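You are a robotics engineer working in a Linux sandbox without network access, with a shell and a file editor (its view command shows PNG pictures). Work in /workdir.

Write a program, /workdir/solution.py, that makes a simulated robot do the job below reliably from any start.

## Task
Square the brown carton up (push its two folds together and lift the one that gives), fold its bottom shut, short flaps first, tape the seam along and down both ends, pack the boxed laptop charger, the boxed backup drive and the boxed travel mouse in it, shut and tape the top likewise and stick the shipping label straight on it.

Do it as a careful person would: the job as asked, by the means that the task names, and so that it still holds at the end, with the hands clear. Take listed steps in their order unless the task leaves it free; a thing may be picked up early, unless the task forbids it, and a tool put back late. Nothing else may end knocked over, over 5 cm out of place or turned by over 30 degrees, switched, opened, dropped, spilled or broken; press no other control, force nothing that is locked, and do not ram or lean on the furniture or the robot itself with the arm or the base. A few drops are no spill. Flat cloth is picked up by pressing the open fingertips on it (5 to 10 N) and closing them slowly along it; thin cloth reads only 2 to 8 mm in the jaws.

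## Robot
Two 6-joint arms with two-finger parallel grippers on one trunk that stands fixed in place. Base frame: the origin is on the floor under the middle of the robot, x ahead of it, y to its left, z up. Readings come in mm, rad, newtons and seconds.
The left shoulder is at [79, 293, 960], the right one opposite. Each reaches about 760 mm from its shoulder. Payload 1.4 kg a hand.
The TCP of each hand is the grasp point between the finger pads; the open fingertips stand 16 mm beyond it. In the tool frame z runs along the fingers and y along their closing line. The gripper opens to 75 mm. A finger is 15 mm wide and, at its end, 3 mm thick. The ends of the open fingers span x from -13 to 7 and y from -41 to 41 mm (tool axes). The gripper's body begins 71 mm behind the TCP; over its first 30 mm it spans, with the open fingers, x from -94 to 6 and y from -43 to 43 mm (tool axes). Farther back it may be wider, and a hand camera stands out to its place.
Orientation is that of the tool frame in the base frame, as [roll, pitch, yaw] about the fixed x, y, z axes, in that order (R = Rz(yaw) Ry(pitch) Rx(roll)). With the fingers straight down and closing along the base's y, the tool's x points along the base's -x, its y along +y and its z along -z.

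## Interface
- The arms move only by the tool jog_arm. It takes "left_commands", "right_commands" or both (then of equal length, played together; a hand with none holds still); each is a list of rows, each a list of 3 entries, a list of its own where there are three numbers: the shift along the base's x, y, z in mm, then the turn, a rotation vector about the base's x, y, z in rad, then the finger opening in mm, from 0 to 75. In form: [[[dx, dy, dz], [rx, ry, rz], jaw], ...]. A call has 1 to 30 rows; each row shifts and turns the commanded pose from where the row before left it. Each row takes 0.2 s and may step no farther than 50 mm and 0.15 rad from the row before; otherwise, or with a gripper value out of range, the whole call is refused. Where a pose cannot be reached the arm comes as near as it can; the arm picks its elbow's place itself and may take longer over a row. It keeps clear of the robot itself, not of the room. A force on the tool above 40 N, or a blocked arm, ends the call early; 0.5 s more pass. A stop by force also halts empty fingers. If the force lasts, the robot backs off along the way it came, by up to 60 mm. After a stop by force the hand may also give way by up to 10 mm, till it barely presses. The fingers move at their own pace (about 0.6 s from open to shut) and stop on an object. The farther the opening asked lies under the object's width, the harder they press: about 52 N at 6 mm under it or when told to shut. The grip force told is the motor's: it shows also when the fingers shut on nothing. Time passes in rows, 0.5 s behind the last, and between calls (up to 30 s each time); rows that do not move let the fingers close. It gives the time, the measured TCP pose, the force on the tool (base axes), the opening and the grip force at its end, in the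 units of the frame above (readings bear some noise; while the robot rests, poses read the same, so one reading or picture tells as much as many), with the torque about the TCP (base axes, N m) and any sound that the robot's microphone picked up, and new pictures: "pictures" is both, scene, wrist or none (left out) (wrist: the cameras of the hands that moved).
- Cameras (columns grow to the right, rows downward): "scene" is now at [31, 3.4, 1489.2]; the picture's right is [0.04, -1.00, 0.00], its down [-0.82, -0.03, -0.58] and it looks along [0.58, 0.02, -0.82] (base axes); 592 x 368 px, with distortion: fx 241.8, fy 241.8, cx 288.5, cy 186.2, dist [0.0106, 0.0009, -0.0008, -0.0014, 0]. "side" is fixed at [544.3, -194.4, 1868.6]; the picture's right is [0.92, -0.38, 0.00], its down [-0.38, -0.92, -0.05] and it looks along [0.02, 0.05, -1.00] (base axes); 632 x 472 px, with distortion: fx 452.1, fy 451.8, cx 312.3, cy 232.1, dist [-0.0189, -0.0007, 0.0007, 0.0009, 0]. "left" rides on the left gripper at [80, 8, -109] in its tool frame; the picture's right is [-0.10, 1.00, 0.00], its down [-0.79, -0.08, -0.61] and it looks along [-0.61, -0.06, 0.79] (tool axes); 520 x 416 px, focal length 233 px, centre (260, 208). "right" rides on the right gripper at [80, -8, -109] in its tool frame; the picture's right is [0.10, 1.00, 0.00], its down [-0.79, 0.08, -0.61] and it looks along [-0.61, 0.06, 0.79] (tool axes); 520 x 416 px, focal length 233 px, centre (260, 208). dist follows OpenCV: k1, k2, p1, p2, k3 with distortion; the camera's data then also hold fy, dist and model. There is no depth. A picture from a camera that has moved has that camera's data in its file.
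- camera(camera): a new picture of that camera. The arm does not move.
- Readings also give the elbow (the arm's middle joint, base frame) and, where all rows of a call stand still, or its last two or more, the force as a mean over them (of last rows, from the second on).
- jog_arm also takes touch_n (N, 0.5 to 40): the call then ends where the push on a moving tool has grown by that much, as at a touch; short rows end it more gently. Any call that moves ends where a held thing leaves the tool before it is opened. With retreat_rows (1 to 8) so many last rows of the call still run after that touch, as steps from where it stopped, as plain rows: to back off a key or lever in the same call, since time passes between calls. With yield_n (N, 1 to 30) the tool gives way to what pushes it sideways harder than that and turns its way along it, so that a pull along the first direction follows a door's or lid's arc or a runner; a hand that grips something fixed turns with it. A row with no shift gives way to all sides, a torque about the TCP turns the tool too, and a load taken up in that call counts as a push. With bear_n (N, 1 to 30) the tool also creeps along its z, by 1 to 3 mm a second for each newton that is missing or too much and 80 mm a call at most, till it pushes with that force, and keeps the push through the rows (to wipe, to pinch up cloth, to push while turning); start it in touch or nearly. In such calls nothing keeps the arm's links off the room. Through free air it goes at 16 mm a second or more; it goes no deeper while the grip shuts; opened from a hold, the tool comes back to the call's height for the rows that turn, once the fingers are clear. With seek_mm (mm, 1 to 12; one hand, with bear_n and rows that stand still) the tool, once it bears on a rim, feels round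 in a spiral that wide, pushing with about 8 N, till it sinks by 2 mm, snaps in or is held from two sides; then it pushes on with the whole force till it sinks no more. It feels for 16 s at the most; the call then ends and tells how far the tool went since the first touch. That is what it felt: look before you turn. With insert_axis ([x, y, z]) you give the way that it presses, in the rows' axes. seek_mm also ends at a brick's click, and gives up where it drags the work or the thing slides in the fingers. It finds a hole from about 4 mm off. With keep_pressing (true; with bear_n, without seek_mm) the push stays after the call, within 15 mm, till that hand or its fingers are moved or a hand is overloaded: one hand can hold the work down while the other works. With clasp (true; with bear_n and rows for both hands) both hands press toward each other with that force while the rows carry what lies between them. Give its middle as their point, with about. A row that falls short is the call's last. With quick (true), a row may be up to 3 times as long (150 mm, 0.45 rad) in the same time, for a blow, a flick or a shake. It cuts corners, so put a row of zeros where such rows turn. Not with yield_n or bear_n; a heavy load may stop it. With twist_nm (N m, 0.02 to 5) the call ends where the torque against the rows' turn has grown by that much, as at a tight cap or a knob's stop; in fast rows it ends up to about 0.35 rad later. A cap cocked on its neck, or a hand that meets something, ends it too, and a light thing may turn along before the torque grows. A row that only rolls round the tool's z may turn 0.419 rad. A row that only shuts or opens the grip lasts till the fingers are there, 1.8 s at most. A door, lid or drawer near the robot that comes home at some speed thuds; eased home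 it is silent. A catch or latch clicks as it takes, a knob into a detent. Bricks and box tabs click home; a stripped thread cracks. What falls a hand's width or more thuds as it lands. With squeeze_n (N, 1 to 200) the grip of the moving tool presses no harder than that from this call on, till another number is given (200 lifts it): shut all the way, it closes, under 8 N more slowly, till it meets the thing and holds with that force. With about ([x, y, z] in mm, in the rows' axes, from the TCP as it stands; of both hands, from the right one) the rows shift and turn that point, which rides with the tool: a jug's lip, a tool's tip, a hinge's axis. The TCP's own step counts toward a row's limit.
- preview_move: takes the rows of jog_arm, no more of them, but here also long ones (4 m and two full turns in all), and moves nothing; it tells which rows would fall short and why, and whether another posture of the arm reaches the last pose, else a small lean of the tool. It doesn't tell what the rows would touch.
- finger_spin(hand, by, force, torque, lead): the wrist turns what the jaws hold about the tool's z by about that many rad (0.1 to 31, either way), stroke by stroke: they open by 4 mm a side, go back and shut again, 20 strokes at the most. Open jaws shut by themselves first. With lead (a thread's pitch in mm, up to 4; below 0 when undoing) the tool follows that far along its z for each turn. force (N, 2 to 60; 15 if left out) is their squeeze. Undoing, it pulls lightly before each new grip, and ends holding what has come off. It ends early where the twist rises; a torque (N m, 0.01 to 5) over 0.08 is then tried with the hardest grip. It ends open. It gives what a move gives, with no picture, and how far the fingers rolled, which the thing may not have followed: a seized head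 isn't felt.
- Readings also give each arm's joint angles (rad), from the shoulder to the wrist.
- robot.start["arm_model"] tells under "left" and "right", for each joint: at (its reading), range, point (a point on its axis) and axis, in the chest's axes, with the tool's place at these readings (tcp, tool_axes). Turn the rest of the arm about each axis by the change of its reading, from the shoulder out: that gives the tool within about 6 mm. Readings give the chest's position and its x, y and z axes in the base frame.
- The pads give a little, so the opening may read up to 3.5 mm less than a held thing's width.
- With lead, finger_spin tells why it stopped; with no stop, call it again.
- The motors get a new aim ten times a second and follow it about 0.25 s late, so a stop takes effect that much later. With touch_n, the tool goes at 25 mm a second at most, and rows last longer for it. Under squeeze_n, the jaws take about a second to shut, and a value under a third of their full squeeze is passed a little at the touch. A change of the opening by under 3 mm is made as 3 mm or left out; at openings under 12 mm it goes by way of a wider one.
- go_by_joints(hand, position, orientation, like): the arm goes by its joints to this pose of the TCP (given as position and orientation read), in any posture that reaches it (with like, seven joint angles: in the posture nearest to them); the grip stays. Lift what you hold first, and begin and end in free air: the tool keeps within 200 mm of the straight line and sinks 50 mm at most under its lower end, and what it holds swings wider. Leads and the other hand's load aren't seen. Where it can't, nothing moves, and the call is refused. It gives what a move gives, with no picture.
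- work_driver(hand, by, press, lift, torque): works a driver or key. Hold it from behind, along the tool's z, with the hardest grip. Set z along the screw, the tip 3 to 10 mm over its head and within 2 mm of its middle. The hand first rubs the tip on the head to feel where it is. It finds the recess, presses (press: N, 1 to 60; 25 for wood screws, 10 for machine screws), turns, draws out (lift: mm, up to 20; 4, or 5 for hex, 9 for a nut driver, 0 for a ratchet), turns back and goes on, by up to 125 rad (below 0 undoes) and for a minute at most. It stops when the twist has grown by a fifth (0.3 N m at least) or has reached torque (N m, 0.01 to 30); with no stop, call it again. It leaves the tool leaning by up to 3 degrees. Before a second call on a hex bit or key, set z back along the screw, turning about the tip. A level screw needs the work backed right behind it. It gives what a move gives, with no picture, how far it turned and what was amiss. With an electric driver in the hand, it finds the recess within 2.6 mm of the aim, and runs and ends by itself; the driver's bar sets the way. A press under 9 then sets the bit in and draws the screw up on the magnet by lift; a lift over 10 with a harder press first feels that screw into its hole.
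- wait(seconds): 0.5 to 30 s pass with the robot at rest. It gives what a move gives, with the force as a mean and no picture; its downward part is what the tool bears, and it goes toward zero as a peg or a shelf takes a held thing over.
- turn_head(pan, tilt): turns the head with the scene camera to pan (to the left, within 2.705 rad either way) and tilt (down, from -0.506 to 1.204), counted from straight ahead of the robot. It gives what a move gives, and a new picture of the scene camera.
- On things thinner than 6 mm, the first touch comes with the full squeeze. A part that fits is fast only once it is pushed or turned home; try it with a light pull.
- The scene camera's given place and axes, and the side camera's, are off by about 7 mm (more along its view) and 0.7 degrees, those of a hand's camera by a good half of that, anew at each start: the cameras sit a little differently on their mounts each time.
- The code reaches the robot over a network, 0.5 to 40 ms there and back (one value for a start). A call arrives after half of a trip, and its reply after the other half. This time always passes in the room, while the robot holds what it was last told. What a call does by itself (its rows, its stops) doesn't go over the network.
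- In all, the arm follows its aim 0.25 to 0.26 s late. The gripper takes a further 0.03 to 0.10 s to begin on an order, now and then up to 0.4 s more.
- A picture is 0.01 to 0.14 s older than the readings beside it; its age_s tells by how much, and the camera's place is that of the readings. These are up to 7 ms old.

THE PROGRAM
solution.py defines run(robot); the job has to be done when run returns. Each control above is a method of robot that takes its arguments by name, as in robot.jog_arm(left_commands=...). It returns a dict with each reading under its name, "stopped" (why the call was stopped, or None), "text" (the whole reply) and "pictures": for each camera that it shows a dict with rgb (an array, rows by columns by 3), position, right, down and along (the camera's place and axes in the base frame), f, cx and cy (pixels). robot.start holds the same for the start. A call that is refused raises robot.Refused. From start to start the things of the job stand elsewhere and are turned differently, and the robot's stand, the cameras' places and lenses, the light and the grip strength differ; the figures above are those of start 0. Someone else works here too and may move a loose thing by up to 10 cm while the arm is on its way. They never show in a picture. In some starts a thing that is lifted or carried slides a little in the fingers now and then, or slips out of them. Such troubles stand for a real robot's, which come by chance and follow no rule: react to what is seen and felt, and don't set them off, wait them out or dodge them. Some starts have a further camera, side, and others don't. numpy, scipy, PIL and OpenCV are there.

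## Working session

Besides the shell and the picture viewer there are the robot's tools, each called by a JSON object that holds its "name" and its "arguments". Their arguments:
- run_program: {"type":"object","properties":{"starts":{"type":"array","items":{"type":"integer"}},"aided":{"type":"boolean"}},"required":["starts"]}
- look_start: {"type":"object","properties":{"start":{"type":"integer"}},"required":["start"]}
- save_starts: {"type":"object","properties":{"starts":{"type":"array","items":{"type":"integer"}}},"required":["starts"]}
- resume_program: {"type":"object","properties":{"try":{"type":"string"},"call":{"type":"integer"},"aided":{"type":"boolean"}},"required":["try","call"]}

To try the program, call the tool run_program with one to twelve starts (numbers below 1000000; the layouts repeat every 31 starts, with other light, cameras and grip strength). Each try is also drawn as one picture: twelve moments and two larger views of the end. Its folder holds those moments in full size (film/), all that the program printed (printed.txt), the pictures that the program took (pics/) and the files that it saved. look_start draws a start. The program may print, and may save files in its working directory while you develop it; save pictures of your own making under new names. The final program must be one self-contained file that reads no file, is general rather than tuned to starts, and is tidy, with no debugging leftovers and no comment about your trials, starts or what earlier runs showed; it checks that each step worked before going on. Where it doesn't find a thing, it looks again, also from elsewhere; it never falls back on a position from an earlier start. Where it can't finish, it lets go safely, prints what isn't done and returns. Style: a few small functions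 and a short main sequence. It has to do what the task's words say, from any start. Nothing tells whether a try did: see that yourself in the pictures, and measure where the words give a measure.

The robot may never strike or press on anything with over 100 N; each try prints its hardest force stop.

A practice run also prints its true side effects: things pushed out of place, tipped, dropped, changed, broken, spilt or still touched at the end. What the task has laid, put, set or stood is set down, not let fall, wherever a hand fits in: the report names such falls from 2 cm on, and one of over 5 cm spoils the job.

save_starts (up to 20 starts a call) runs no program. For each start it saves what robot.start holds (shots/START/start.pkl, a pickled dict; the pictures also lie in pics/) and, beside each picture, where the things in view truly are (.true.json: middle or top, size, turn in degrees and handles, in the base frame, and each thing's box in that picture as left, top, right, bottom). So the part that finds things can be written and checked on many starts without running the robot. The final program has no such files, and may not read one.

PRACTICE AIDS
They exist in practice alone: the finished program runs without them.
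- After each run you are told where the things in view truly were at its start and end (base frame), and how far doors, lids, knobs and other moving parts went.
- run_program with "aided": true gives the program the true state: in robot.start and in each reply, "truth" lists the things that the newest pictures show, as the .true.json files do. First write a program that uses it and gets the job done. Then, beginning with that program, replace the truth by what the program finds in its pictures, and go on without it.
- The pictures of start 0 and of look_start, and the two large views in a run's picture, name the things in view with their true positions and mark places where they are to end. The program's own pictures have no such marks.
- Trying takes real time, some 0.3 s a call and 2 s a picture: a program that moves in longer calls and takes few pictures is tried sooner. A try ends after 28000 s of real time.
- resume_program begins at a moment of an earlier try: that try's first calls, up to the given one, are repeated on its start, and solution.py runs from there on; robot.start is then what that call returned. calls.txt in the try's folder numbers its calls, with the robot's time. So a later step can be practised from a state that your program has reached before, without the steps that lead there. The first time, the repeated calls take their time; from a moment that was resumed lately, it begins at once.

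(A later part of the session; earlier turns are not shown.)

```bash
cd /workdir; cat src/45_plan.py src/50_survey.py src/60_gun.py
```

```text
# ---------------------------------------------------------------- keeping clear

HAND_BALLS = np.array(
    [[x, side * y, 16 - 87 * t, 3 + 2 * t, side] for t in np.linspace(0.15, 1, 6) for side in (1, -1)
     for x in np.linspace(-9 - 81 * t, 3, 2 + int(4 * t)) for y in {2 + 3 * t, min(27 * t, 20)}]
    + [[x, y, z, 10, 0] for x in range(-84, 0, 20) for y in (-33, 0, 33) for z in (-81, -93)]
    + [[x, y, -72, 2, 0] for x in (-93, 5) for y in range(-42, 43, 21)]
    + [[x, 58 * side, -88, 10, -side] for x in (-84, -60) for side in (1, -1)]
    + [[-44, 0, z, 31, 0] for z in (-115, -140, -166)]
    + [[x, 0, -126, 6, 0] for x in range(0, 61, 15)] + [[86, 0, -124, 17, 0]], float)
RADII = np.r_[HAND_BALLS[:, 3], [28] * 2, [38, 42], [36] * 12]
BERTHS = np.r_[np.maximum(HAND_BALLS[:, 3] + 4, 1.65 * HAND_BALLS[:, 3] - 1), 36, 36, 50, 46, 46, 46, 50, 56, 70, 90, 112,
               112, 90, 80, 80, 80]
FROM_TIP = np.r_[np.clip((TIP[2] - HAND_BALLS[:, 2]) / 100, 0.15, 1), [1] * 16]
FURNITURE = [(Z[None], BENCH, True), (-Y[None], -ROOM_LEFT, False),
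             (*faces(slab('dark', np.array([40, 0, 770]), 138 * X, 448 * Y, 96 * Z)), False)]


def balls(hand, aim, jaw):
    """Centres of balls that fill the hand and the arm, and the room to the joints' limits."""
    joints, room = inverse(hand, tcp_of(aim), aim.tool)
    points, _, axes = forward(hand, joints)
    local = HAND_BALLS[:, :3] + HAND_BALLS[:, 4:] * jaw / 2 * Y
    motor = points[4] + 0.19 * (points[3] - points[4]) + np.outer([52, 76], SIDE[hand] * axes[4])
    return np.vstack([tcp_of(aim) + local @ aim.tool.T, motor, np.linspace(points[4], points[3], 2),
                      np.linspace(points[3], points[2], 7), np.linspace(points[2], points[1], 5)]), room


def obstacles(bot, ignore=(), touched=()):
    """The faces of the things' solids, and whether the fingertips are meant to touch them."""
    return [(*faces(solid), name in touched) for name in bot.belief.shapes if name not in ('mat', *ignore)
            for solid in bot.belief.solids(name)]


def ease(hand, aim, jaw, walls, other=None):
    """How freely the hand stands there: the least of its clearance (mm) and its joints' room."""
    centres, room = balls(hand, aim, jaw)
    gaps = []
    for normals, offsets, touched in walls + FURNITURE:
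        gap = (centres @ normals.T - offsets).max(1) - RADII
        gaps.append((gap + 2) / FROM_TIP if touched else gap)
    if other is not None:
        gaps.append((cdist(centres, other[0]) - BERTHS).min(1) - BERTHS)
    return min(2 * room, np.min(gaps))


def clearance(points, walls):
    return min((points @ normals.T - offsets).max(1).min() for normals, offsets, _ in walls)


def other_hand(hand):
    return HANDS[hand == 'left']


def best_of(options, scores, enough=np.inf):
    """The option whose least score is the highest, or the first that has enough; and that score."""
    best, highest = None, -np.inf
    for option in options:
        least = enough
        for score in scores(option):
            least = min(least, score)
            if least <= highest:
                break
        else:
            best, highest = option, least
        if highest >= enough:
            break
    return best, highest


def choose(bot, hand, plans, scenes, beside=(None,), enough=25, needed=-8):
    """The plan (a list of aims) whose tightest aim is the easiest; earlier plans win ties.

    scenes are the obstacles, and beside the other hand's aims, at each step of a plan.
    """
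    mate = other_hand(hand)
    others = [aim and balls(mate, aim, bot.jaws[mate] if aim.jaw is None else aim.jaw) for aim in beside]

    def eases(plan):
        jaw = bot.jaws[hand]
        yield from (2 * inverse(hand, tcp_of(aim), aim.tool)[1] for aim in plan)
        for aim, walls, other in zip(plan, cycle(scenes), cycle(others)):
            jaw = jaw if aim.jaw is None else aim.jaw
            yield ease(hand, aim, jaw, walls, other)
    best, least = best_of(plans, eases, enough)
    bot.note('ease', hand, round(least), describe(best[0].tool))
    if least < needed:
        raise Trouble(f'the {hand} hand finds no room')
    return best


def describe(tool):
    heading, slope = heading_of(tool[:, 2]), np.degrees(np.arcsin(-tool[2, 2]))
    return round(heading), round(slope), round(heading_of((reaching(heading, slope).T @ tool)[:, 0]))


TOOLS = [reaching(heading, slope, roll) for slope in (60, 70, 50, 80, 40, 30, 20)
         for heading in range(-140, 141, 20) for roll in range(-180, 180, 30)]


def go(bot, hand, goal):
    """Travel through free air to an aim or to joint angles, by the simplest way that is clear."""
    goal = goal if isinstance(goal, Aim) else aim_of(hand, goal)
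    start, end = bot.joints(hand), inverse(hand, tcp_of(goal), goal.tool)[0]
    walls, mate, jaw = obstacles(bot), other_hand(hand), max(bot.jaws[hand], goal.jaw or 0)
    other = balls(mate, bot.where(mate), bot.jaws[mate])

    def above(joints):
        points, tool, _ = forward(hand, joints)
        lifted = [inverse(hand, points[-1] + up * Z - back * tool[:, 2], tool)[0]
                  for up, back in ((80, 0), (50, 60), (150, 30))]
        return [[], *([np.clip(q, JOINT_MIN + 0.05, JOINT_MAX - 0.05)] for q in lifted)]

    @cache
    def leg_ease(a, b):
        stops = np.linspace(a, b, int(abs(np.subtract(a, b)) @ JOINT_SWEEP / 30) + 3)[1:]
        aims = [aim_of(hand, np.clip(q, JOINT_MIN + 0.2, JOINT_MAX - 0.2)) for q in stops]
        return min(min(ease(hand, aim, jaw, walls, other),
                       clearance(tcp_of(aim) + bot.loads[hand].bulk @ aim.tool.T, walls + FURNITURE)) for aim in aims)
    middles = [[], [(start + end) / 2 + [0, -0.3, -0.1, 0.2, 0, 0]], [(start + end) / 4 + REST / 2], [REST],
               [np.r_[q[0], REST[1:3], q[3:]] for q in (start, end)]]
    ways = sorted((a + b + c for a, b, c in product(above(start), middles, above(end))), key=len)
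    enough = min(20, *(leg_ease(tuple(q), tuple(q)) for q in (start, end)))

    def eases(way):
        stops = [tuple(q) for q in (start, *way, end)]
        return map(leg_ease, stops, stops[1:])
    best, least = best_of(ways, eases, enough - 1)
    if least < 8: bot.note('way', hand, len(best), round(least), round(enough))  # DEV
    for joints in best:
        bot.travel(hold=0, **{hand: joints})
    bot.travel(**{hand: goal})


def pointing_at(hand, target, distance):
    """Aims from which the hand's camera has the target in the free half of its picture."""
    straight = heading_of(target - shoulder(hand))
    for slope in (55, 45, 65, 35):
        for heading in straight - SIDE[hand] * np.array([25, 10, 40, -5]):
            tool = reaching(heading, slope)
            yield [Aim(target - tool @ [10, 0, distance], tool, 75)]


# ---------------------------------------------------------------- finding things

LOOKOUTS = {
    'left': [[-0.03, 0.17, 2.35, -0.34, 1.0, -1.58], [0.64, 0.64, 1.41, 0.59, 0.81, -1.64],
             [0.65, 1.04, 0.84, 0.46, 1.23, 0.03], [1.21, 0.63, 1.3, 1.11, 2.16, -1.3],
             [0.98, 1.06, 0.77, 0.91, 2.31, -1.88], [1.0, 1.0, 0.81, 1.01, 2.31, 1.01],
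             [0.66, 0.42, 1.81, 0.23, 1.72, 1.69], [0.4, -0.5, 2.54, 0.35, 1.58, 0.11],
             [0.03, 0.64, 1.8, 1.19, 0.57, 1.04]],
    'right': [[0.24, 0.37, 1.76, 0.7, 1.55, 0.54], [0.57, 1.12, 0.78, 1.3, 0.82, 0.99],
              [0.09, 0.38, 1.93, 0.4, 0.84, 1.42], [0.79, 0.51, 1.96, -0.41, 2.04, 1.45],
              [-0.49, -0.04, 2.5, -0.18, 1.44, 0.9], [-0.36, -0.24, 2.64, 0.09, 0.91, -0.82],
              [0.2, 0.77, 1.14, 1.11, 0.85, -1.86], [-0.37, 0.2, 1.89, 1.07, 1.54, -1.78],
              [0.94, 0.85, 1.26, 0.44, 2.17, -1.37]]}


def look_around(bot):
    """Pictures from the head, and from each hand in postures that span its joints."""
    bot.travel(left=REST, right=REST)
    views = [bot.snap('scene')]
    for hand in HANDS:
        for joints in LOOKOUTS[hand]:
            bot.travel(hold=2, **{hand: np.array(joints)})
            views.append(bot.snap(hand))
        bot.travel(**{hand: REST})
    return views


FOUND = 0.15
SOUGHT = {
    'mat': (mat_shape, 0, range(-45, 45, 3)),
    'carton': (flat_shape, 8, range(-150, 30, 3)),
    'gun': (gun_shape, 48, range(-180, 180, 6)),
    'feeder': (feeder_shape, 75, range(-174, 0, 6)),
    **{name: (partial(item_shape, name), size[3] - 4, range(0, 180, 6)) for name, size in ITEMS.items()}}


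def find(bot, views, name):
    """Search the pictures for a thing, and believe it to be where it shows best; tells whether it does show."""
    pose, score = search(views, *SOUGHT[name])
    bot.note('find', name, pose, round(score, 2))
    if score > FOUND:
        bot.belief.set(name, pose, [10, 10, 6], SOUGHT[name][0])
    return score > FOUND


def front_edge(view):
    """The inward normal and the offset of the bench's front edge."""
    grid = bench_grid(0, 5)[18:80, 80:210]
    votes = sum(view.sample(view.masks[colour], grid) for colour in ('bench', 'mat', 'card')).ravel() - 0.5
    options = []
    for heading in range(-60, 61):
        depths = grid.reshape(-1, 3) @ level(heading)
        order = np.argsort(-depths)
        sums = np.cumsum(votes[order])
        options.append((sums.max(), heading, depths[order][sums.argmax()]))
    _, heading, offset = max(options)
    return level(heading), offset + 9


def inboard(bot, pose, margin):
    """The pose, moved ahead if need be to lie a margin behind the bench's edge."""
    normal, offset = bot.edge
    return pose + max(0, offset + margin - on_bench(pose) @ normal) / normal[0] * X


def survey(bot):
    views = look_around(bot)
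    for camera in CAMERAS:
        bot.bench_colours[camera] = np.median([v.bench_colour() for v in views if v.camera == camera], 0)
    for view in views:
        view.classify(bot.bench_colours[view.camera])
    if not any([find(bot, views[:1], name) for name in ('mat', 'carton')]):
        raise Trouble('the bench is not in sight')
    refine(bot.belief, views, (32, 24, 16, 10, 6), rough=True)
    missing = [name for name in SOUGHT if name not in bot.belief.slots and not find(bot, views, name)]
    bot.note({k: round(float(v), 2) for k, v in refine(bot.belief, views, (12, 8, 6, 4, 4)).items()})
    bot.edge = front_edge(views[0])
    bot.note('edge', round(heading_of(bot.edge[0])), round(bot.edge[1]), 'errs', bot.errs())
    for name in missing:
        seek(bot, name)


def seek(bot, name, hands=HANDS):
    """Look for a loose thing from the head, and from the free hands over one part of the bench after another."""
    near = on_bench(bot.belief[name] if name in bot.belief.slots else bot.where(hands[0]).point)
    spots = [near] + [on_bench((480, y)) for y in (-500, -170, 160)]
    for hand in hands:
        go(bot, hand, REST)
    views = [bot.snap('scene')]
    for spot in spots:
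        hand = min(hands, key=lambda hand: np.linalg.norm(spot - shoulder(hand)))
        if succeeds(look_at, bot, hand, spot):
            views.append(bot.snap(hand))
            go(bot, hand, REST)
        if find(bot, views, name):
            refine(bot.belief, views, (14, 9, 6, 4), ['mat', name])
            return
    raise Trouble(f'the {name} is not to be found')


def look_at(bot, hand, target):
    go(bot, hand, choose(bot, hand, pointing_at(hand, target, 260), [obstacles(bot)], [bot.where(other_hand(hand))])[0])


def watch(bot, name, target, slack):
    """Look at a thing that may have moved by about slack, from the head and both hands."""
    bot.belief.loosen(name, slack)
    for hand in HANDS:
        go(bot, hand, REST)
    views = [bot.snap('scene')]
    for hand in HANDS:
        look_at(bot, hand, target)
    bot.move(hold=1, **{hand: bot.shifted(hand) for hand in HANDS})
    views += [bot.snap(hand) for hand in HANDS]
    refine(bot.belief, views, (40, 28, 20, 14), [name], rough=True)
    return refine(bot.belief, views, (10, 6, 4, 4), ['mat', name])[name]


def glance(bot, cameras, name, slack, reaches=(16, 10, 6, 4)):
    """Correct the belief by pictures from where the hands are."""
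    bot.belief.loosen(name, slack)
    return refine(bot.belief, [bot.snap(camera) for camera in cameras], reaches)[name]


def confirm(bot, name, hand):
    """Make sure that a loose thing is still where it was, and correct the belief."""
    views, before = [bot.snap(camera) for camera in ('scene', hand)], bot.belief[name]
    pose, score = search(views, *SOUGHT[name])
    bot.note('confirm', name, round(score, 2), before, pose)
    if np.hypot(*(pose - before)[:2]) > 18 or abs(wrap(pose[2] - before[2], 180)) > 14:
        raise Trouble(f'the {name} has been moved')
    bot.belief.loosen(name, [4, 4, 3])
    bot.note('fit', round(refine(bot.belief, views, (14, 9, 6, 4))[name], 2), bot.belief[name])


def let_go(bot, hand):
    """Lower what the hand holds till it rests, open the fingers, and draw back."""
    bot.take_up(hand)
    if bot.loads[hand].weight and bot.gap(hand) > 8:
        for _ in range(40):
            if (not succeeds(partial(bot.move, 5, **{hand: bot.shifted(hand, -15 * Z)}))
                    or bot.where(hand).point[2] > bot.aims[hand].point[2] + 14):
                break
    bot.loads[hand] = Load()
    bot.take_up(hand)
    bot.grip(hand, min(75, bot.gap(hand) + 15))
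    succeeds(partial(bot.move, 15, **{hand: slid_off(bot.shifted(hand, 15 * Z))}))


def persist(bot, name, hands, step, *arguments, tries=4):
    """Do a step with a loose thing; after a trouble let go, look for the thing, and try again."""
    for _ in range(tries - 1):
        try:
            return step(bot, *arguments)
        except Trouble as trouble:
            bot.note('RETRY', name, trouble)
            for hand in hands:
                let_go(bot, hand)
            seek(bot, name, hands)
    return step(bot, *arguments)


# ---------------------------------------------------------------- handling the tape gun

HANDLE, ROLLER, GUN_MIDDLE = np.array([[-106, -26.5, 0], [103, -60, 0], [-16, -6.5, 0]])
GUN_WEIGHT, GUN_PARTS = 4.5, (((-60, 118), (-74, 54), (-30, 30)), ((-192, -60), (-38, -15), (-17, 17)))
CARRY_GRASPS, WORK_GRASP = [reaching(0, slope) for slope in (80, 70, 60, 90)], reaching(0, 70, 180)
PARKING = np.array([425, -605, 32])


def gun_aim(pose, grasp, lift=0.0, jaw=None):
    """The hand round the handle of a gun that lies at pose."""
    axes = turn(Z, pose[2])
    return Aim(on_bench(pose, 29 + lift) + axes @ HANDLE, axes @ grasp, jaw, at=ZERO)


def take_gun(bot, grasp):
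    go(bot, 'right', gun_aim(bot.belief['gun'], grasp, 85, 60))
    confirm(bot, 'gun', 'right')
    pose = bot.belief['gun']
    bot.move(15, right=[gun_aim(pose, grasp, 40), gun_aim(pose, grasp)])
    if not 17 < bot.grip('right', 0) < 27:
        raise Trouble('the tape gun is not in the hand')
    bot.belief.drop('gun')
    bulk = np.vstack([list(product(*part)) for part in GUN_PARTS])
    bot.loads['right'] = Load(GUN_WEIGHT, (GUN_MIDDLE - HANDLE) @ grasp, (bulk - HANDLE) @ grasp)
    bot.move(15, right=gun_aim(pose, grasp, 45))
    bot.homes.setdefault('gun', pose)


def lay_gun(bot, grasp, pose):
    bot.move(20, right=gun_aim(pose, grasp, 45))
    bot.move(8, right=gun_aim(pose, grasp, 1))
    bot.loads['right'] = Load()
    bot.move(hold=2, right=gun_aim(pose, grasp))
    bot.grip('right', 60)
    bot.belief.set('gun', pose, [4, 4, 3], gun_shape)
    bot.move(20, right=gun_aim(pose, grasp, 85))


def move_gun(bot, goal):
    """Carry the gun to a pose, unless it lies there."""
    start = bot.belief['gun']
    if np.linalg.norm(np.r_[goal[:2] - start[:2], 2 * wrap(goal[2] - start[2])]) < 25:
        return
    plans = ([gun_aim(pose, grasp, lift, 60) for pose in (start, goal) for lift in (0, 85)] for grasp in CARRY_GRASPS)
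    grasp = turn(Z, -start[2]) @ choose(bot, 'right', plans, [obstacles(bot, ['gun'])], enough=10)[0].tool
    take_gun(bot, grasp)
    go(bot, 'right', gun_aim(goal, grasp, 60))
    lay_gun(bot, grasp, goal)


def park_gun(bot):
    """Lay the gun out of the carton's way, turned so that the hand can take it to work with it."""
    move_gun(bot, inboard(bot, PARKING, 85))


def fetch_gun(bot):
    park_gun(bot)
    take_gun(bot, WORK_GRASP)


def return_gun(bot):
    move_gun(bot, bot.homes['gun'])
    confirm(bot, 'gun', 'right')
    go(bot, 'right', REST)
```

```bash
cd /workdir; cat src/61_slide.py src/62_square.py src/64_flaps.py
```

```text
# ---------------------------------------------------------------- sliding the flat carton within reach

FLAT_PLACES = np.array([[450, -128, -91], [445, -150, -92], [438, -172, -93]])
FLAT_HALF, GYRATION = ((LONG + SHORT) / 2 + 2, WALL / 2 + FLAP), 130.0


def flat_middle(pose):
    return on_bench(pose) + SHORT / 2 * level(pose[2])


def astray(pose, goal):
    return np.linalg.norm(np.r_[flat_middle(pose) - flat_middle(goal), 3.5 * wrap(pose[2] - goal[2])])


def slid(pose, side, lever, distance):
    """The flat carton's pose once it has been pushed on one of its sides, off the middle by a lever."""
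    spin = -np.degrees(lever * distance / GYRATION ** 2)
    middle = flat_middle(pose) + distance * np.sinc(spin / 360) * level(pose[2] + 90 * side + spin / 2)
    return np.r_[(middle - SHORT / 2 * level(pose[2] + spin))[:2], pose[2] + spin]


def stroke_paths(hand, pose, side, lever, distance):
    """Ways for the fingertips, open or shut, to skim over the bench and push the flat carton's edge."""
    inward, along = level(pose[2] + 90 * side), level(pose[2] + 90 * side + 90)
    edge = flat_middle(pose) - FLAT_HALF[side % 2] * inward + lever * along
    poses = [slid(pose, side, lever, share * distance) for share in (0, 0.33, 0.67, 1)]
    straight = heading_of(edge - shoulder(hand))
    hands = [(tool, 75) for tool in straddling(along, (90, 105, 80, 120, 60, 130, 50))]
    hands += [(reaching(straight + off, slope, roll), 0) for slope in (85, 65, 45) for off in (0, 35, -35) for roll in (0, 90, -90)]
    for tool, jaw in hands:
        if tool[:, 0] @ inward > -0.4 or tool[:, 2] @ inward > -0.1:
            touch = Aim(edge + 3.5 * Z, tool, jaw, at=foremost(tool, 0.3 * inward - Z))
            clear = [touch._replace(point=touch.point - back * inward + up * Z) for back, up in ((36, 50), (36, 7), (22, 0))]
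            yield clear + [carried(touch, pose, there) for there in poses] + [carried(clear[0], pose, poses[-1])]


def plan_stroke(bot, goal):
    """The hand and its aims for the best push that is free to be made."""
    pose, walls = bot.belief['carton'], obstacles(bot, ['carton'])
    pushes = [(side, share * (FLAT_HALF[1 - side % 2] - 48), distance) for side in range(4)
              for share in np.linspace(-1, 1, 9) for distance in (12, 20, 32, 48, 70)]
    for push in sorted(pushes, key=lambda push: astray(slid(pose, *push), goal))[:80]:
        corners = np.vstack([solid.corners for share in (0.5, 1)
                             for solid in flat_shape(slid(pose, *push[:2], share * push[2]))])
        for hand in HANDS[::-1] if clearance(corners, walls) > 8 else ():
            aims, least = best_of(stroke_paths(hand, pose, *push), lambda aims: (ease(hand, aim, aim.jaw, walls) for aim in aims), 9)
            if least > 4:
                bot.note('push', np.round(push), hand, aims[0].jaw, describe(aims[0].tool), round(least), slid(pose, *push))
                return hand, aims
    raise Trouble('there is no room to slide the carton')


def slide_flat(bot):
    """Push the flat carton about till both hands can reach its folds."""
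    walls = obstacles(bot, ['carton'])
    goal = best_of(FLAT_PLACES, lambda place: [max(ease('left', aims[-1], 0, walls) for aims in stop_paths(place + 14 * Y))], 8)[0]
    for _ in range(10):
        if astray(bot.belief['carton'], goal) < 22:
            return
        hand, aims = plan_stroke(bot, goal)
        go(bot, other_hand(hand), REST)
        go(bot, hand, aims[0])
        confirm(bot, 'carton', hand)
        bot.move(12, hold=0, **{hand: aims[1:3]})
        bot.move(7, **{hand: aims[3:-1]})
        bot.move(15, **{hand: aims[-1]})
        views = [bot.snap(hand)]
        go(bot, hand, REST)
        views.append(bot.snap('scene'))
        find(bot, views, 'carton')
        bot.note('slid', refine(bot.belief, views, (14, 9, 6, 4))['carton'], bot.belief['carton'], bot.errs())
    raise Trouble('the flat carton does not come to its place')


# ---------------------------------------------------------------- squaring the carton up

def lower_tip(tool, jaw):
    return TIP - (jaw / 2 + 3) * Y * np.sign(tool[2, 1])


def toward_low_fold(pose, slope):
    """Frame of the right hand as it works on the high fold."""
    heading = min(pose[2] + 180, 72)
    return frame(mix(level(heading), -Z, slope), level(heading + 90))


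def stop_paths(pose):
    _, u, v = placed(pose)
    for off, place in product((0, 15, 30), (0, -15, 15, -30, 30)):
        tool = frame(mix(mix(u, v, off), -Z, 55), -v)
        foot = on_bench(pose) - (LONG / 2 + 11 + off / 6) * u + place * v
        yield [Aim(foot + up * Z, tool, 0, at=lower_tip(tool, 0)) for up in (70, 6, 0)]


def stop_low_fold(bot):
    """Stand the left fingertips on the bench, as a stop for the low fold."""
    go(bot, 'right', REST)
    before = bot.belief['carton']
    aims = choose(bot, 'left', stop_paths(before), [obstacles(bot, ['carton'])], enough=10)
    go(bot, 'left', aims[0])
    confirm(bot, 'carton', 'left')
    _, low, stop = (carried(aim, before, bot.belief['carton']) for aim in aims)
    bot.move(15, left=low)
    bot.move(5, left=stop._replace(force=-3 * Z))
    bot.move(left=stop._replace(force=6 * level(before[2]) - 16 * Z))


def crack(bot, push):
    """Push the high fold toward the stop with a finger's edge, and lift it till the carton gives."""
    pose = [*bot.belief['carton'][:3], 2]
    u = level(pose[2])
    high, tool = creases(pose)[2], toward_low_fold(pose, 55)
    under = lower_tip(tool, 0)
    edge, beside = 2 * TIP - under, on_bench(high + 18 * u)
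    go(bot, 'right', Aim(beside + 70 * Z, tool, 0, at=under))
    bot.move(15, right=Aim(beside + 6 * Z, tool, at=under))
    bot.move(5, right=Aim(beside - 3 * Z, tool, None, -2 * Z, under))
    height = high[2] + 0.5 + bot.where('right', under).point[2] - BENCH
    for _ in range(4):
        bot.move(12, hold=0, right=Aim(high + 30 * u + Z, tool, at=edge))
        bot.move(7, right=[Aim(high + out * u, tool, at=edge) for out in (25, -15)])
        miss = bot.where('right', edge).point[2] - height
        if abs(miss) < 1.3:
            break
        high[2] -= 0.8 * miss
    for force in (7, push):
        start = bot.where('right', edge).point
        bot.move(right=Aim(start, tool, None, -force * u - Z, edge))
    for angle in (8, 14, 20, 26, 36, 46):
        given = np.linalg.norm(bot.where('right', edge).point - start + 360 * u) < 349
        if angle < 30 or given:
            point = start + SHORT * (mix(u, Z, angle) - mix(u, Z, 2))
            bot.move(8, right=Aim(point, tool, None, -(6 if given else push) * mix(u, Z, angle / 2.5), edge))
    bot.move(12, right=Aim(start + 8 * u + 25 * Z, tool, at=edge))
    bot.move(right=Aim(start + 30 * u + 80 * Z, tool, 34, at=edge))
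    bot.belief.set('carton', [*pose[:3], 16 if given else 2], [1] * 4, tube_shape)
    glance(bot, ['right'], 'carton', [5, 5, 2, 6], (30, 20, 12, 6, 4))
    bot.note('cracked', given, bot.belief['carton'])
    return bot.belief['carton'][3] > 7


def fold_over(bot):
    """Fork the high fold and swing it up and well past square, so that it springs back to square."""
    pose = bot.belief['carton']
    u = level(pose[2])
    foot = creases(pose)[1]

    def fork(angle, force, out=0):
        slope = max(50, np.degrees(np.arccos(0.65 * np.sin(np.radians(angle)))) * (angle > 90))
        tool = toward_low_fold(pose, slope)
        point = foot + (153 - min(22, 4 + angle / 2)) * mix(u, Z, angle) + 2 * mix(-Z, u, angle)
        return Aim(point + out * u, tool, 34, force, lower_tip(tool, 28))
    bot.move(15, right=[fork(pose[3], ZERO, 25), fork(pose[3], ZERO), fork(pose[3], -5 * u)])
    bot.move(10, right=[fork(angle, -5 * u) for angle in np.linspace(pose[3], 75, 5)[1:]]
             + [fork(90, -4 * u - 8 * Z)])
    bot.move(left=bot.shifted('left', -6 * u + 4 * Z, force=ZERO))
    bot.move(left=bot.shifted('left', -70 * u + 100 * Z))
    go(bot, 'left', REST)
    bot.move(10, right=[fork(angle, -2 * u - 12 * Z) for angle in (105, 120, 130, 140)])
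    bot.show('over')
    bot.move(12, right=[fork(angle, -6 * Z) for angle in (125, 110, 95)] + [fork(88, ZERO)])
    bot.move(15, right=bot.shifted('right', 60 * u + 45 * Z))
    bot.belief.mean[bot.belief.slots['carton'][3]] = 87
    watch_carton(bot, [10, 10, 5, 5])


def open_fold(bot):
    slide_flat(bot)
    stop_low_fold(bot)
    if not any(crack(bot, push) for push in (15, 22, 28)):
        raise Trouble('the carton does not give')


def square_up(bot):
    persist(bot, 'gun', ['right'], park_gun)
    persist(bot, 'carton', HANDS, open_fold)
    fold_over(bot)


def tip_up(bot, hinge, ahead, place, height):
    """Lift the lying carton by the upper long flap that points at the robot, and stand it on its far end.

    height is that of the flap's hinge once the carton stands.
    """
    onward, width = level(place[2] - 90), SHORT + 1.5 * BOARD

    def tilted(angle):
        return on_bench(place) + (26 - width / 2) * onward + turn(np.cross(onward, Z), angle) @ (width * onward + height * Z)
    stages = [(hinge - 85 * ahead + 30 * Z, ahead, 35), (hinge - 75 * ahead - 12 * Z, ahead, 32),
              (hinge - 12 * Z, ahead, 32), (hinge, ahead, 32), (hinge + 50 * Z + 10 * ahead, ahead, 55),
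              (tilted(35) + 16 * Z, onward, 72), *((tilted(angle), onward, 72) for angle in (31, 20, 11, 1)),
              (tilted(1) + 70 * Z - 45 * onward, onward, 72)]

    def path(lean, side):
        return [Aim(hinge - 42 * mix(way, -Z, slope), frame(mix(mix(way, -Z, slope), np.cross(way, Z), lean),
                                                            side * np.cross(way, Z)), at=ZERO) for hinge, way, slope in stages]
    go(bot, 'left', REST)
    aims = choose(bot, 'right', (path(lean, side) for lean in (0, 15, -15, 30, -30) for side in (1, -1)),
                  [obstacles(bot, ['carton'])], enough=14)
    go(bot, 'right', aims[0]._replace(jaw=75))
    bot.move(15, right=aims[1:4])
    if not 0.7 < bot.grip('right', 0) < 8:
        raise Trouble('the flap is not in the fingers')
    bot.move(12, right=aims[4])
    bot.move(12, hold=2, right=aims[5])
    bot.move(8, right=aims[6:8])
    bot.grip('right', 30)
    bot.move(8, right=aims[8:10])
    bot.grip('right', 45)
    bot.move(15, right=aims[10])
    bot.belief.set('carton', [*place, 0, 0, 0, 0, -5], [1] * 8, partial(box_shape, height))


def work_place(bot):
    return inboard(bot, np.array([462, -170, 132]), 120)


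def watch_carton(bot, slack):
    bot.note('watch', round(watch(bot, 'carton', on_bench(bot.belief['carton'], 90), slack), 2), bot.belief['carton'], bot.miss())


def stand_tube(bot):
    """Stand the squared carton on its top flaps; it sways as it is set down."""
    pose, place = bot.belief['carton'], work_place(bot)
    ahead, sway = placed(pose)[2], -30 * level(place[2])
    hinge = np.mean(creases(pose)[2:], 0) + BOARD / 2 * Z - WALL / 2 * ahead
    tip_up(bot, hinge, ahead, place + sway, UPSIDE_DOWN)
    bot.belief.mean[bot.belief.slots['carton'][:3]] = place
    watch_carton(bot, [15, 15, 8, 8, 5, 5, 5, 10])


# ---------------------------------------------------------------- folding flaps

LEFT_END, RIGHT_END, NEAR, FAR = range(4)
LEANS = {'left': (70, 80, 60, 50, 40, 30, 20, 10, 0), 'right': (-25, -15, -35, -5)}


def rim(bot):
    return bot.belief.shapes['carton'].args[0]


def hinge(bot, flap):
    return hinges(rim(bot), bot.belief['carton'])[flap]


def on_flap(bot, flap, angle, reach, along, off):
    """A point off the middle plane of an upper flap that is folded in by an angle."""
    middle, half, inward = hinge(bot, flap)
    return middle + along * unit(half) + reach * mix(Z, inward, angle) + off * mix(-inward, Z, angle)


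def scene_with(bot, angles, touched=(), held=None):
    """The obstacles as they are once some flaps stand at other angles, without a flap that is held."""
    pose = bot.belief['carton']
    pose[4 + np.array(list(angles), int)] = list(angles.values())
    return obstacles(bot, ['carton']) + [(*faces(solid), k // 2 in touched)
                                         for k, solid in enumerate(box_shape(rim(bot), pose)) if (k - 1) / 2 != held]


def believe_flaps(bot, angles):
    for flap, angle in angles.items():
        bot.belief.mean[bot.belief.slots['carton'][4 + flap]] = angle


def wall_pose(bot, flap):
    middle, half, _ = hinge(bot, flap)
    return [*middle[:2], heading_of(half)]


def carried(aim, start, goal):
    """An aim that rides with a thing from one pose on the bench to another."""
    spin = turn(Z, goal[2] - start[2])
    return aim._replace(point=on_bench(goal) + spin @ (aim.point - on_bench(start)), tool=spin @ aim.tool)


def believe_near_wall(bot, wall, skew):
    middle = on_bench(wall) + (SHORT + BOARD) / 2 * level(wall[2] - 90 + skew)
    bot.belief.mean[bot.belief.slots['carton'][:4]] = *middle[:2], wall[2], skew


def pinch_flap(bot, hand, flap, angles=(), reach=58, shared=2):
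    """Pinch a long flap at the hand's own end and bear down; gives aims that swing it through some angles.

    The other hand stays where it is for the first few of the steps.
    """
    _, half, inward = hinge(bot, flap)
    own, now = SIDE[hand] * unit(half), bot.belief['carton'][4 + flap]
    angles = [now, now, *angles]

    def path(lean, side, place):
        aims = [Aim(on_flap(bot, flap, angle, reach, SIDE[hand] * place, 0),
                    frame(-mix(mix(Z, inward, angle), own, lean), side * own), 9, at=ZERO) for angle in angles]
        return [backed(aims[0], 65, 30), backed(aims[0], 0, 30), *aims[2:], slid_off(aims[-1], 14)]
    aims = choose(bot, hand, (path(lean, side, place) for place in (85, 75, 65, 55) for lean in LEANS[hand]
                              for side in (1, -1)), [scene_with(bot, {}, [flap, LEFT_END, RIGHT_END], flap)],
                  [bot.where(other_hand(hand))] * shared + [None] * len(angles), 14)
    aims = approach(bot, hand, flap, aims)
    bot.move(12, **{hand: aims[:2]})
    if not 0.7 < bot.grip(hand, 0) < 8:
        raise Trouble('the flap is not in the fingers')
    bot.move(**{hand: bot.shifted(hand, force=-3 * Z)})
    return [aim._replace(jaw=None, force=-3 * Z) for aim in aims[2:-1]]


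def slid_off(aim, jaw=None):
    """The fingertips drawn back along the fingers; a hand that lies low raises its wrist meanwhile."""
    fingers = aim.tool[:, 2]
    return Aim(tcp_of(aim) + aim.tool @ TIP - 55 * fingers,
               turn(unit(np.cross(Z, fingers)), 20 * (fingers[2] > -0.4)) @ aim.tool, jaw)


def withdraw(bot, hand, jaw=None):
    """Ease off, open the jaws if told, and draw the hand back."""
    if jaw:
        bot.move(hold=3, **{hand: bot.shifted(hand, force=ZERO, jaw=jaw)})
    bot.move(15, **{hand: slid_off(bot.shifted(hand, (0 if jaw else 30) * Z))})


def flap_path(bot, hand, flap, angles, ways, tools, jaw=0, others={}, beside=None, rising=0, push=3):
    """Aims that swing a flap through some angles with a fingertip, by the clearest of the tools and ways.

    A way is the reach from the hinge and the place along it, for all angles or for each. With open
    jaws the flap stands between the fingers, and the outer finger pushes it. The last aim also has
    to suit the angles of other flaps, and an aim of the other hand, if these are given. The fingers
    get steeper by rising as the flap goes down.
    """
    inward, now = hinge(bot, flap)[2], bot.belief['carton'][4 + flap]
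    steps = [(now, 0, 30, 45 if jaw else 10), (now, 0, 25, 0), (now, 0, 4, 0)]
    steps += [(angle, k, 2, 0) for k, angle in enumerate(angles)]

    def path(tool, way):
        tip = TIP - jaw / 2 * Y * np.sign(inward @ tool[:, 1])
        reach, place, _ = np.broadcast_arrays(*way, angles)
        upright = unit(np.cross(Z, tool[:, 2]))
        return [Aim(on_flap(bot, flap, angle, reach[k], place[k], off) + lift * Z,
                    turn(upright, rising * np.clip(angle / 70, 0, 1)) @ tool, jaw,
                    push * (off == 2) * mix(inward, -Z, angle), tip) for angle, k, off, lift in steps]
    scenes = [scene_with(bot, {flap: step[0]}, [flap]) for step in steps[:-1]]
    scenes.append(scene_with(bot, {flap: angles[-1], **others}, range(max(flap, RIGHT_END) + 1 + (flap == NEAR))))
    mate = bot.where(other_hand(hand))
    return choose(bot, hand, (path(tool, way) for tool in tools for way in ways), scenes,
                  [mate] * len(scenes[1:]) + [beside or mate], 20)


def approach(bot, hand, flap, aims):
    """Go to the first of some aims at a flap and look at the carton; gives the aims as they should then be."""
    go(bot, hand, aims[0])
    before = wall_pose(bot, flap)
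    check_carton(bot)
    return [carried(aim, before, wall_pose(bot, flap)) for aim in aims]


def check_carton(bot):
    bot.note('fit', round(glance(bot, CAMERAS, 'carton', [7, 7, 3, 2, 5, 5, 3, 3], (26, 18, 12, 7, 4)), 2), bot.belief['carton'], bot.miss())


def press_flap(bot, hand, flap, angles, *plan, **options):
    bot.move(10, **{hand: approach(bot, hand, flap, flap_path(bot, hand, flap, angles, *plan, **options))})
    believe_flaps(bot, {flap: angles[-1]})
    bot.show(hand)


def straddling(closing, slopes, twists=(0,)):
    """Tool frames whose jaws close along a level direction."""
    ahead = np.cross(closing, Z)
    return [frame(fingers, side * np.cross(turn(Z, twist) @ closing, fingers)) for twist in twists for slope in slopes
            for fingers in [turn(Z, twist) @ mix(ahead, -Z, slope)] for side in (1, -1)]


def draw_to(bot, place):
    """Draw the carton to its place by the near flap, bend that flap clear of the short ones, and keep hold."""
    go(bot, 'right', REST)
    aims = pinch_flap(bot, 'left', NEAR, (0, -12, -20, -8), 65, 3)
    wall = [*(on_bench(place) + (SHORT + BOARD) / 2 * level(place[2] + 90))[:2], place[2]]
    aims = [carried(aim, wall_pose(bot, NEAR), wall) for aim in aims]
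    bot.move(6, 0.04, left=[bot.shifted('left', force=ZERO), aims[0]._replace(force=ZERO)])
    bot.move(8, left=aims[1:])
    believe_flaps(bot, {NEAR: -7})
    believe_near_wall(bot, wall, bot.belief['carton'][3])
    check_carton(bot)


def shut_short_flaps(bot):
    """Fold the short flaps, each while the other hand holds the near flap; the right hand ends on both."""
    draw_to(bot, work_place(bot))
    believe_near_wall(bot, wall_pose(bot, NEAR), 0)
    heading = bot.belief['carton'][2]
    swing, beside_near = (22, 45, 70, 90), [((62, 60, 55, 50), (-57, -57, -55, -50))]
    aims = flap_path(bot, 'right', RIGHT_END, swing, beside_near,
                     [reaching(heading - off, slope, roll) for slope in (60, 55, 65, 50) for off in range(20, 111, 10)
                      for roll in range(-90, 91, 15)], rising=12)
    go(bot, 'right', aims[0])
    bot.move(10, right=aims[1:])
    bot.show('right')
    bot.move(15, right=aims[0]._replace(point=aims[-1].point + 70 * Z - 50 * level(heading)))
    withdraw(bot, 'left', 30)
    go(bot, 'left', REST)
    believe_flaps(bot, {NEAR: -2, RIGHT_END: 52})
    bot.show('free')
    bot.move(right=pinch_flap(bot, 'right', NEAR, (-7,))[0]._replace(force=-8 * Z))
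    believe_flaps(bot, {NEAR: -6})
    press_flap(bot, 'left', LEFT_END, swing, [((62, 60, 55, 45), (-45, -45, -40, -35))],
               [reaching(heading - off, slope, roll) for slope in (40, 45, 50) for off in (190, 200, 180, 210)
                for roll in (-90, 90, -60, 60)], push=4)
    withdraw(bot, 'right', 30)
    believe_flaps(bot, {NEAR: -2})
    press_flap(bot, 'right', RIGHT_END, (65, 78, 92), [(68, s) for s in (-25, -30, -20, -15, -10)],
               straddling(level(heading), (70, 75, 65, 80, 85)), 75, {FAR: 40})
    withdraw(bot, 'left')
    bot.show('covered')


def shut_long_flaps(bot):
    along = level(bot.belief['carton'][2])
    aims = pinch_flap(bot, 'left', FAR, (14, 27, 40, 58, 72), shared=5)
    bot.move(10, left=aims[:3])
    withdraw(bot, 'right')
    go(bot, 'right', REST)
    bot.move(10, left=aims[3:])
    cover = (bot, 'left', NEAR, (55, 72, 90), [(55, s) for s in (50, 65)],
             straddling(np.cross(along, Z), (50, 40, 60, 30), (0, 10, 20, -10)), 45)
    believe_flaps(bot, {FAR: 90})
    later = flap_path(*cover)[-1]
    believe_flaps(bot, {FAR: 72})
    aims = approach(bot, 'right', FAR, flap_path(bot, 'right', FAR, (76, 84, 90), [(60, s) for s in (-35, -55)],
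                                                 TOOLS, beside=later, push=7))
    bot.move(10, right=aims[:-2])
    bot.move(hold=2, left=bot.shifted('left', force=ZERO, jaw=14), right=aims[-2])
    bot.move(15, left=slid_off(bot.aims['left']), right=aims[-1]._replace(force=-10 * Z))
    believe_flaps(bot, {FAR: 90, LEFT_END: 90, RIGHT_END: 90})
    bot.show('far down')
    bot.move(10, left=pinch_flap(bot, 'left', NEAR, (15, 30, 46, 60, 74, 57, 38), shared=9))
    believe_flaps(bot, {NEAR: 35})
    withdraw(bot, 'left', 30)
    bot.show('released')
    press_flap(*cover)
    bot.move(left=bot.shifted('left', force=-12 * Z))
    withdraw(bot, 'right')
    go(bot, 'right', REST)
    believe_flaps(bot, dict.fromkeys(range(4), 90))
    bot.show('shut')
```

```bash
cd /workdir; cat src/66_tape.py src/68_turn.py src/70_pack.py
```

```text
# ---------------------------------------------------------------- taping

END_WALL, TAPE_DOWN = LONG / 2 + BOARD + 12, -47.0
ROLLER_PUSH, WALL_HOLD = 6.0, 24.0


def roller_aim(bot, along, height, tilt, force=ZERO):
    """The gun upright over the seam, its roller's axis so far along the carton and over its top.

    At tilt 0 the gun points straight down; with a negative tilt its handle leads the way.
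    """
    pose = bot.belief['carton']
    ahead = level(pose[2])
    x, y = mix(-Z, ahead, tilt), mix(-ahead, -Z, tilt)
    point = on_bench(pose, rim(bot) + BOARD / 2 + height) + along * ahead
    return Aim(point, np.column_stack([x, y, np.cross(x, y)]) @ WORK_GRASP, None, force, WORK_GRASP.T @ (ROLLER - HANDLE))


def gun_tilt(along):
    return np.interp(along, [-100, 0, 100], [18, 0, -57])


def gun_walls(aim):
    """The held gun as obstacles."""
    axes = aim.tool @ WORK_GRASP.T
    parts = [(np.mean(part, 1), np.ptp(part, 1) / 2) for part in GUN_PARTS]
    return [(*faces(slab('red', tcp_of(aim) + axes @ (middle - HANDLE - half * Z), *(axes * half * [1, 1, 2]).T)), False)
            for middle, half in parts]


class Roller:
    """Steers the gun's roller over the carton; lead makes up for the arm's lag, shift for the carton's place."""

    def __init__(self, bot):
        self.bot, self.shift, self.lead = bot, ZERO, ZERO

    def aim(self, along, height, tilt, force):
        aim = roller_aim(self.bot, along, height, tilt, force)
        return aim._replace(point=aim.point + self.shift + self.lead)

    def to(self, along, height, out=ZERO, push=ROLLER_PUSH, within=20):
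        """Bring the roller to a place; out is the normal of the face that it presses on."""
        bot = self.bot
        for _ in range(6):
            self.lead = self.lead - (self.lead @ out) * out
            aim = self.aim(along, height, gun_tilt(along), -push * out)
            bot.move(6, right=aim)
            miss = bot.where('right', aim.at).point - aim.point + self.lead
            self.shift = self.shift + 0.7 * (miss @ out) * out
            self.lead = np.clip(self.lead - 0.6 * miss, -25, 25)
            m = level(bot.belief['carton'][2]); F = np.array([m, np.cross(m, Z), Z])  # DEV
            bot.note(along, height, 'miss', *[np.round(F @ v).astype(int) for v in (miss, self.lead, self.shift, bot.force('right'))])
            if abs(miss @ out) > 14 or np.linalg.norm(miss) > 30:
                break
            if np.linalg.norm(miss) < within:
                return
        raise Trouble('the roller has left its track')

    def lay(self, places, out, rips):
        """Roll through places on a face; the tape is heard to rip off its roll as it sticks."""
        self.bot.heard.clear()
        self.to(*places[0], out, 3)
        for place in places:
            self.to(*place, out)
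        self.to(*places[-1], out, 3)
        self.bot.note('heard', self.bot.heard)
        if self.bot.heard.count('rip') < rips:
            raise Trouble('the tape does not stick')

    def cut(self, out):
        """Tilt the gun on the far end till its blade parts the tape."""
        self.bot.heard.clear()
        for tilt in (-50, -44, -39, -35, -31):
            self.bot.move(6, right=self.aim(END_WALL, TAPE_DOWN, tilt, -ROLLER_PUSH * out))
            if 'snap' in self.bot.heard:
                self.bot.move(10, right=[self.aim(END_WALL + off, TAPE_DOWN, tilt, ZERO) for off, tilt in ((8, tilt), (30, -57))])
                return
        raise Trouble('the tape is not cut')


def hold_beside_seam(bot):
    """Move the left hand off the seam, to press on the far flap out of the gun's way."""
    heading = bot.belief['carton'][2]
    passes = [roller_aim(bot, along, 13, gun_tilt(along)) for along in (-30, 20, 60, 100)]
    passes += [roller_aim(bot, END_WALL + off, height, tilt) for off, height, tilt in
               ((0, 0, -57), (0, TAPE_DOWN, -57), (0, TAPE_DOWN, -35), (30, TAPE_DOWN, -57))]
    spots = (Aim(on_flap(bot, FAR, 90, 18, along, 2), reaching(heading - off, slope, roll), 0)
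             for along in (35, 55, 15) for slope in (40, 30, 50) for off in (220, 210, 230, 200, 190) for roll in (-45, -90, 0))
    spot = choose(bot, 'left', ([spot] * len(passes) for spot in spots),
                  [scene_with(bot, {}, range(4)) + gun_walls(aim) for aim in passes], passes, 14)[0]
    withdraw(bot, 'left')
    bot.move(left=[spot._replace(point=spot.point + 70 * Z), spot._replace(point=spot.point + 10 * Z)])
    bot.move(5, left=spot)
    bear_down(bot, 10)


def bear_down(bot, force):
    bot.move(left=bot.shifted('left', force=-force * Z))


def tape_seam(bot):
    """While the left hand holds the long flaps, tape up the right end, along the seam and down the left end."""
    along, roller = level(bot.belief['carton'][2]), Roller(bot)
    persist(bot, 'gun', ['right'], fetch_gun)
    bot.move(right=bot.shifted('right', 75 * Z))
    bot.travel(right=roller_aim(bot, -190, 40, 5))
    bot.move(15, right=[roller_aim(bot, -END_WALL - off, TAPE_DOWN, 18) for off in (35, 8)])
    bear_down(bot, WALL_HOLD)
    roller.to(-END_WALL - 6, TAPE_DOWN, within=5)
    roller.lay([(-END_WALL, height) for height in np.linspace(TAPE_DOWN, -8, 5)], -along, 2)
    roller.to(-END_WALL - 1, 8)
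    bear_down(bot, 12)
    roller.to(-END_WALL + 5, 18, within=5)
    roller.to(-101, 18, within=4)
    roller.lay([(place, 13) for place in range(-101, -30, 10)], Z, 2)
    hold_beside_seam(bot)
    roller.lay([(place, 13) for place in range(-30, 101, 10)], Z, 4)
    roller.to(104, 17)
    roller.to(END_WALL - 2, 14, within=4)
    roller.to(END_WALL + 5, -4, within=4)
    bear_down(bot, WALL_HOLD)
    roller.lay([(END_WALL, height) for height in np.linspace(-8, TAPE_DOWN, 5)], along, 2)
    roller.cut(along)
    withdraw(bot, 'left')
    go(bot, 'left', REST)
    bot.move(right=[roller_aim(bot, END_WALL + 30, 50, -57), roller_aim(bot, 0, 70, -10), roller_aim(bot, -170, 55, 5)])
    park = inboard(bot, PARKING, 85)
    bot.travel(right=gun_aim(park, WORK_GRASP, 120))
    lay_gun(bot, WORK_GRASP, park)
    watch_carton(bot, [8, 8, 4, 1, 1, 1, 1, 1])


# ---------------------------------------------------------------- turning the carton over

AXLE_HEIGHT, AXLE_OFF, CLASP = 100.0, 50.0, 12.0


def foremost(tool, direction):
    """The corner of the shut fingertips that leads in a direction."""
    return TIP + np.clip(tool.T @ direction * 5, -1, 1) * [10, 3, 0]


def roll_over(bot, place):
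    """Lift the carton between two fingertips on its ends, near the near wall, so that it swings onto its far wall."""
    pose, solids = bot.belief['carton'], bot.belief.solids('carton')
    along, around = level(pose[2]), obstacles(bot, ['carton'])
    axle, lying = on_bench(pose, AXLE_HEIGHT) + AXLE_OFF * level(pose[2] + 90), SHORT / 2 + BOARD + AXLE_OFF
    heights = AXLE_HEIGHT + np.array([0, 5, 12, 24, 36, 48, 58, 66, 70, 60, 45, lying - AXLE_HEIGHT])
    middles = [on_bench(axle + share * (on_bench(place) - axle), height) for share, height in zip(np.linspace(0, 1, 12), heights)]
    scenes = [around + [(normals @ spin.T, offsets - normals @ axle + normals @ spin.T @ middle, True)
                        for normals, offsets in map(faces, solids)]
              for middle, angle in zip(middles, (0, 2, 6, 12, 20, 30, 45, 65, 80, 90, 90, 90)) for spin in [turn(along, angle)]]

    def pivots(hand):
        inward = -SIDE[hand] * along
        for tool in sorted((tool for tool in TOOLS if inward @ tool[:, 2] > 0.4), key=lambda tool: -inward @ tool[:, 2]):
            yield [Aim(middle - (LONG / 2 + BOARD) * inward, tool, 0, at=foremost(tool, inward)) for middle in middles]
    paths = {hand: choose(bot, hand, pivots(hand), scenes, enough=12) for hand in HANDS}
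    leads = dict.fromkeys(HANDS, ZERO)

    def both(step, off=0, push=0):
        return {hand: aims[step]._replace(point=aims[step].point + leads[hand] + off * SIDE[hand] * along,
                                          force=-push * SIDE[hand] * along) for hand, aims in paths.items()}
    for hand, aim in both(0, 30).items():
        go(bot, hand, aim)
    for step, off, push in [(0, 18, 0), (0, 8, 0), (0, 0, 0), (0, 0, CLASP / 2)] + [(k, 0, CLASP) for k in range(12)]:
        bot.move(6, **both(step, off, push))
        misses = {hand: bot.where(hand, aims[step].at).point - aims[step].point for hand, aims in paths.items()}
        leads = {hand: leads[hand] - 0.6 * (miss - (miss @ along) * along) for hand, miss in misses.items()}
        bot.note('clasp', step, *[np.round(np.array([along, np.cross(along, Z), Z]) @ v).astype(int) for v in (*misses.values(), *leads.values())])
        if step in (4, 6, 8, 10, 11): bot.show()  # DEV
        if push and (misses['right'] - misses['left']) @ along > 22:
            raise Trouble('the carton has slipped from the fingertips')
    bot.move(**both(-1))
    bot.move(10, **both(-1, 30))
    bot.belief.set('carton', [*place[:2], pose[2]], [1, 1, 1], lying_shape)


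def lying_shape(pose):
    """The carton on its far wall, about the axle that it swung on; its top flaps point along v."""
    origin, u, v = placed(pose)
    half = (UPSIDE_DOWN + BOARD) / 2
    return [slab('card', origin + (AXLE_HEIGHT - half) * v, (LONG / 2 + BOARD) * u, half * v, (SHORT + 2 * BOARD) * Z)]


def turn_over(bot):
    """Turn the carton onto its taped bottom, in two quarter turns."""
    place = work_place(bot)
    roll_over(bot, place)
    watch_carton(bot, [12, 12, 6])
    bot.mark('lying')
    origin, _, v = placed(bot.belief['carton'])
    tip_up(bot, origin + (AXLE_HEIGHT - FLAP) * v + (SHORT + 1.5 * BOARD) * Z, -v, place, UPRIGHT)
    watch_carton(bot, [15, 15, 8, 1, 5, 5, 5, 10])


# ---------------------------------------------------------------- packing

PACKING = {'charger': (1, 0), 'drive': (-1, 0), 'mouse': (-1, ITEMS['drive'][3])}
ROW, ITEM_SQUEEZE, OVER_FLAPS = 28.0, 18, 240.0


def item_grasps(pitches, tilts=(0,), twists=(0,)):
    """Tool frames in an item's axes, the straightest first."""
    ways = sorted(product(pitches, tilts, twists), key=lambda way: np.abs(way) @ [1, 5, 3])
    return [turn(Z, twist) @ turn(X, tilt) @ frame(-Z, side * X) @ turn(Y, pitch)
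            for pitch, tilt, twist in ways for side in (1, -1)]


GRASPS = {'right': item_grasps([0]), 'left': item_grasps(range(-40, 31, 10), (0, 10, -10), (0, 15, -15))}


def item_path(name, pose, grasp, jaw=75):
    """Aims from above down to the top of an item that lies at pose."""
    top, tool = on_bench(pose, ITEMS[name][3] + 3), turn(Z, pose[2]) @ grasp
    return [Aim(top + up * Z - back * tool[:, 2], tool, jaw, at=ZERO) for up, back in ((30, 45), (20, 12), (0, 0))]


def item_bulk(name):
    """Points on an item's sides, about the middle of its top."""
    _, length, width, height = ITEMS[name]
    return np.array(list(product(np.linspace(-length, length, 5) / 2, (-width / 2, width / 2), (0, -height))))


def pick_path(bot, hand, name):
    return choose(bot, hand, (item_path(name, bot.belief[name], grasp) for grasp in GRASPS[hand]),
                  [obstacles(bot, [name])], enough=16, needed=5)


def pick_item(bot, hand, name):
    """Go over an item, look whether it is still there, and lift it; gives the pitch of the grasp."""
    go(bot, other_hand(hand), REST)
    hover = pick_path(bot, hand, name)[0]
    grasp = turn(Z, -bot.belief[name][2]) @ hover.tool
    go(bot, hand, hover)
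    confirm(bot, name, hand)
    aims = item_path(name, bot.belief[name], grasp, None)
    bot.move(10, hold=0, **{hand: aims[1]})
    bot.arrive(hand, aims[2])
    if abs(bot.grip(hand, 0, ITEM_SQUEEZE) - ITEMS[name][2] + 1) > 4:
        raise Trouble(f'the {name} is not in the fingers')
    bot.belief.drop(name)
    bot.loads[hand] = Load(1.5, ZERO, item_bulk(name) @ grasp)
    bot.move(15, **{hand: aims[1::-1]})
    return np.degrees(np.arcsin(grasp[2, 0]))


def put_item(bot, hand, name, aims):
    """Carry an item along some aims, let it go at the last, and come back the same way."""
    go(bot, hand, aims[0])
    bot.move(15, hold=0, **{hand: aims[:-2]})
    lead = bot.arrive(hand, aims[-2])
    bot.move(6, hold=2, **{hand: aims[-1]._replace(point=aims[-1].point + lead)})
    bot.show('put ' + name)
    if bot.gap(hand) < ITEMS[name][2] - 5:
        raise Trouble(f'the {name} has slipped from the fingers')
    bot.grip(hand, ITEMS[name][2] + 5)
    bot.loads[hand] = Load()
    bot.move(18, **{hand: aims[-2::-1]})


def hand_over(bot, name):
    """Set an item down with the left hand where the right one can take it."""
    grasp = frame(-Z, X) @ turn(Y, pick_item(bot, 'left', name))
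    walls = obstacles(bot)

    def room(spot):
        outline = on_bench(spot, ITEMS[name][3]) + item_bulk(name) @ turn(Z, spot[2]).T
        yield min((outline @ bot.edge[0] - bot.edge[1]).min(), clearance(outline, walls))
        for hand, grasps in (('left', [grasp]), ('right', GRASPS['right'])):
            yield max(min(ease(hand, aim, 75, walls) for aim in item_path(name, spot, g)[::2]) for g in grasps)
    spots = sorted(product(range(300, 501, 20), range(-40, 161, 20), range(0, 360, 15)),
                   key=lambda spot: np.linalg.norm(np.subtract(spot, (340, 60, 140))))
    spot, least = best_of(spots, room, 18)
    bot.note('spot', spot, least)
    put_item(bot, 'left', name, item_path(name, spot, grasp, None))
    bot.belief.set(name, spot, [5, 5, 4], SOUGHT[name][0])


def stow_path(bot, name):
    """Aims from over the flaps down to an item's place in the carton; the hand's body stays near the middle."""
    (origin, u, v), (row, under) = placed(bot.belief['carton']), PACKING[name]
    heights = [*np.linspace(OVER_FLAPS, 85 + under / 2, 7), 2 * BOARD + under + ITEMS[name][3] + 11]
    return [Aim(origin - 4 * u + np.interp(height, [105, 180], [row * ROW, 0]) * v + height * Z,
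                turn(u, np.interp(height, [105, OVER_FLAPS], [row * 15, -16])) @ frame(-Z, u), at=ZERO)
            for height in heights]


def pack(bot, name):
    if not succeeds(pick_path, bot, 'right', name):
        hand_over(bot, name)
    pick_item(bot, 'right', name)
    go(bot, 'right', stow_path(bot, name)[0])
    bot.note('fit', glance(bot, ['scene', 'right'], 'carton', [4, 4, 2, 1, 3, 3, 3, 3]), bot.belief['carton'], bot.miss())
    put_item(bot, 'right', name, stow_path(bot, name))


def pack_all(bot):
    for name in PACKING:
        persist(bot, name, HANDS, pack, name)
    watch_carton(bot, [8, 8, 4, 1, 4, 4, 4, 4])
```

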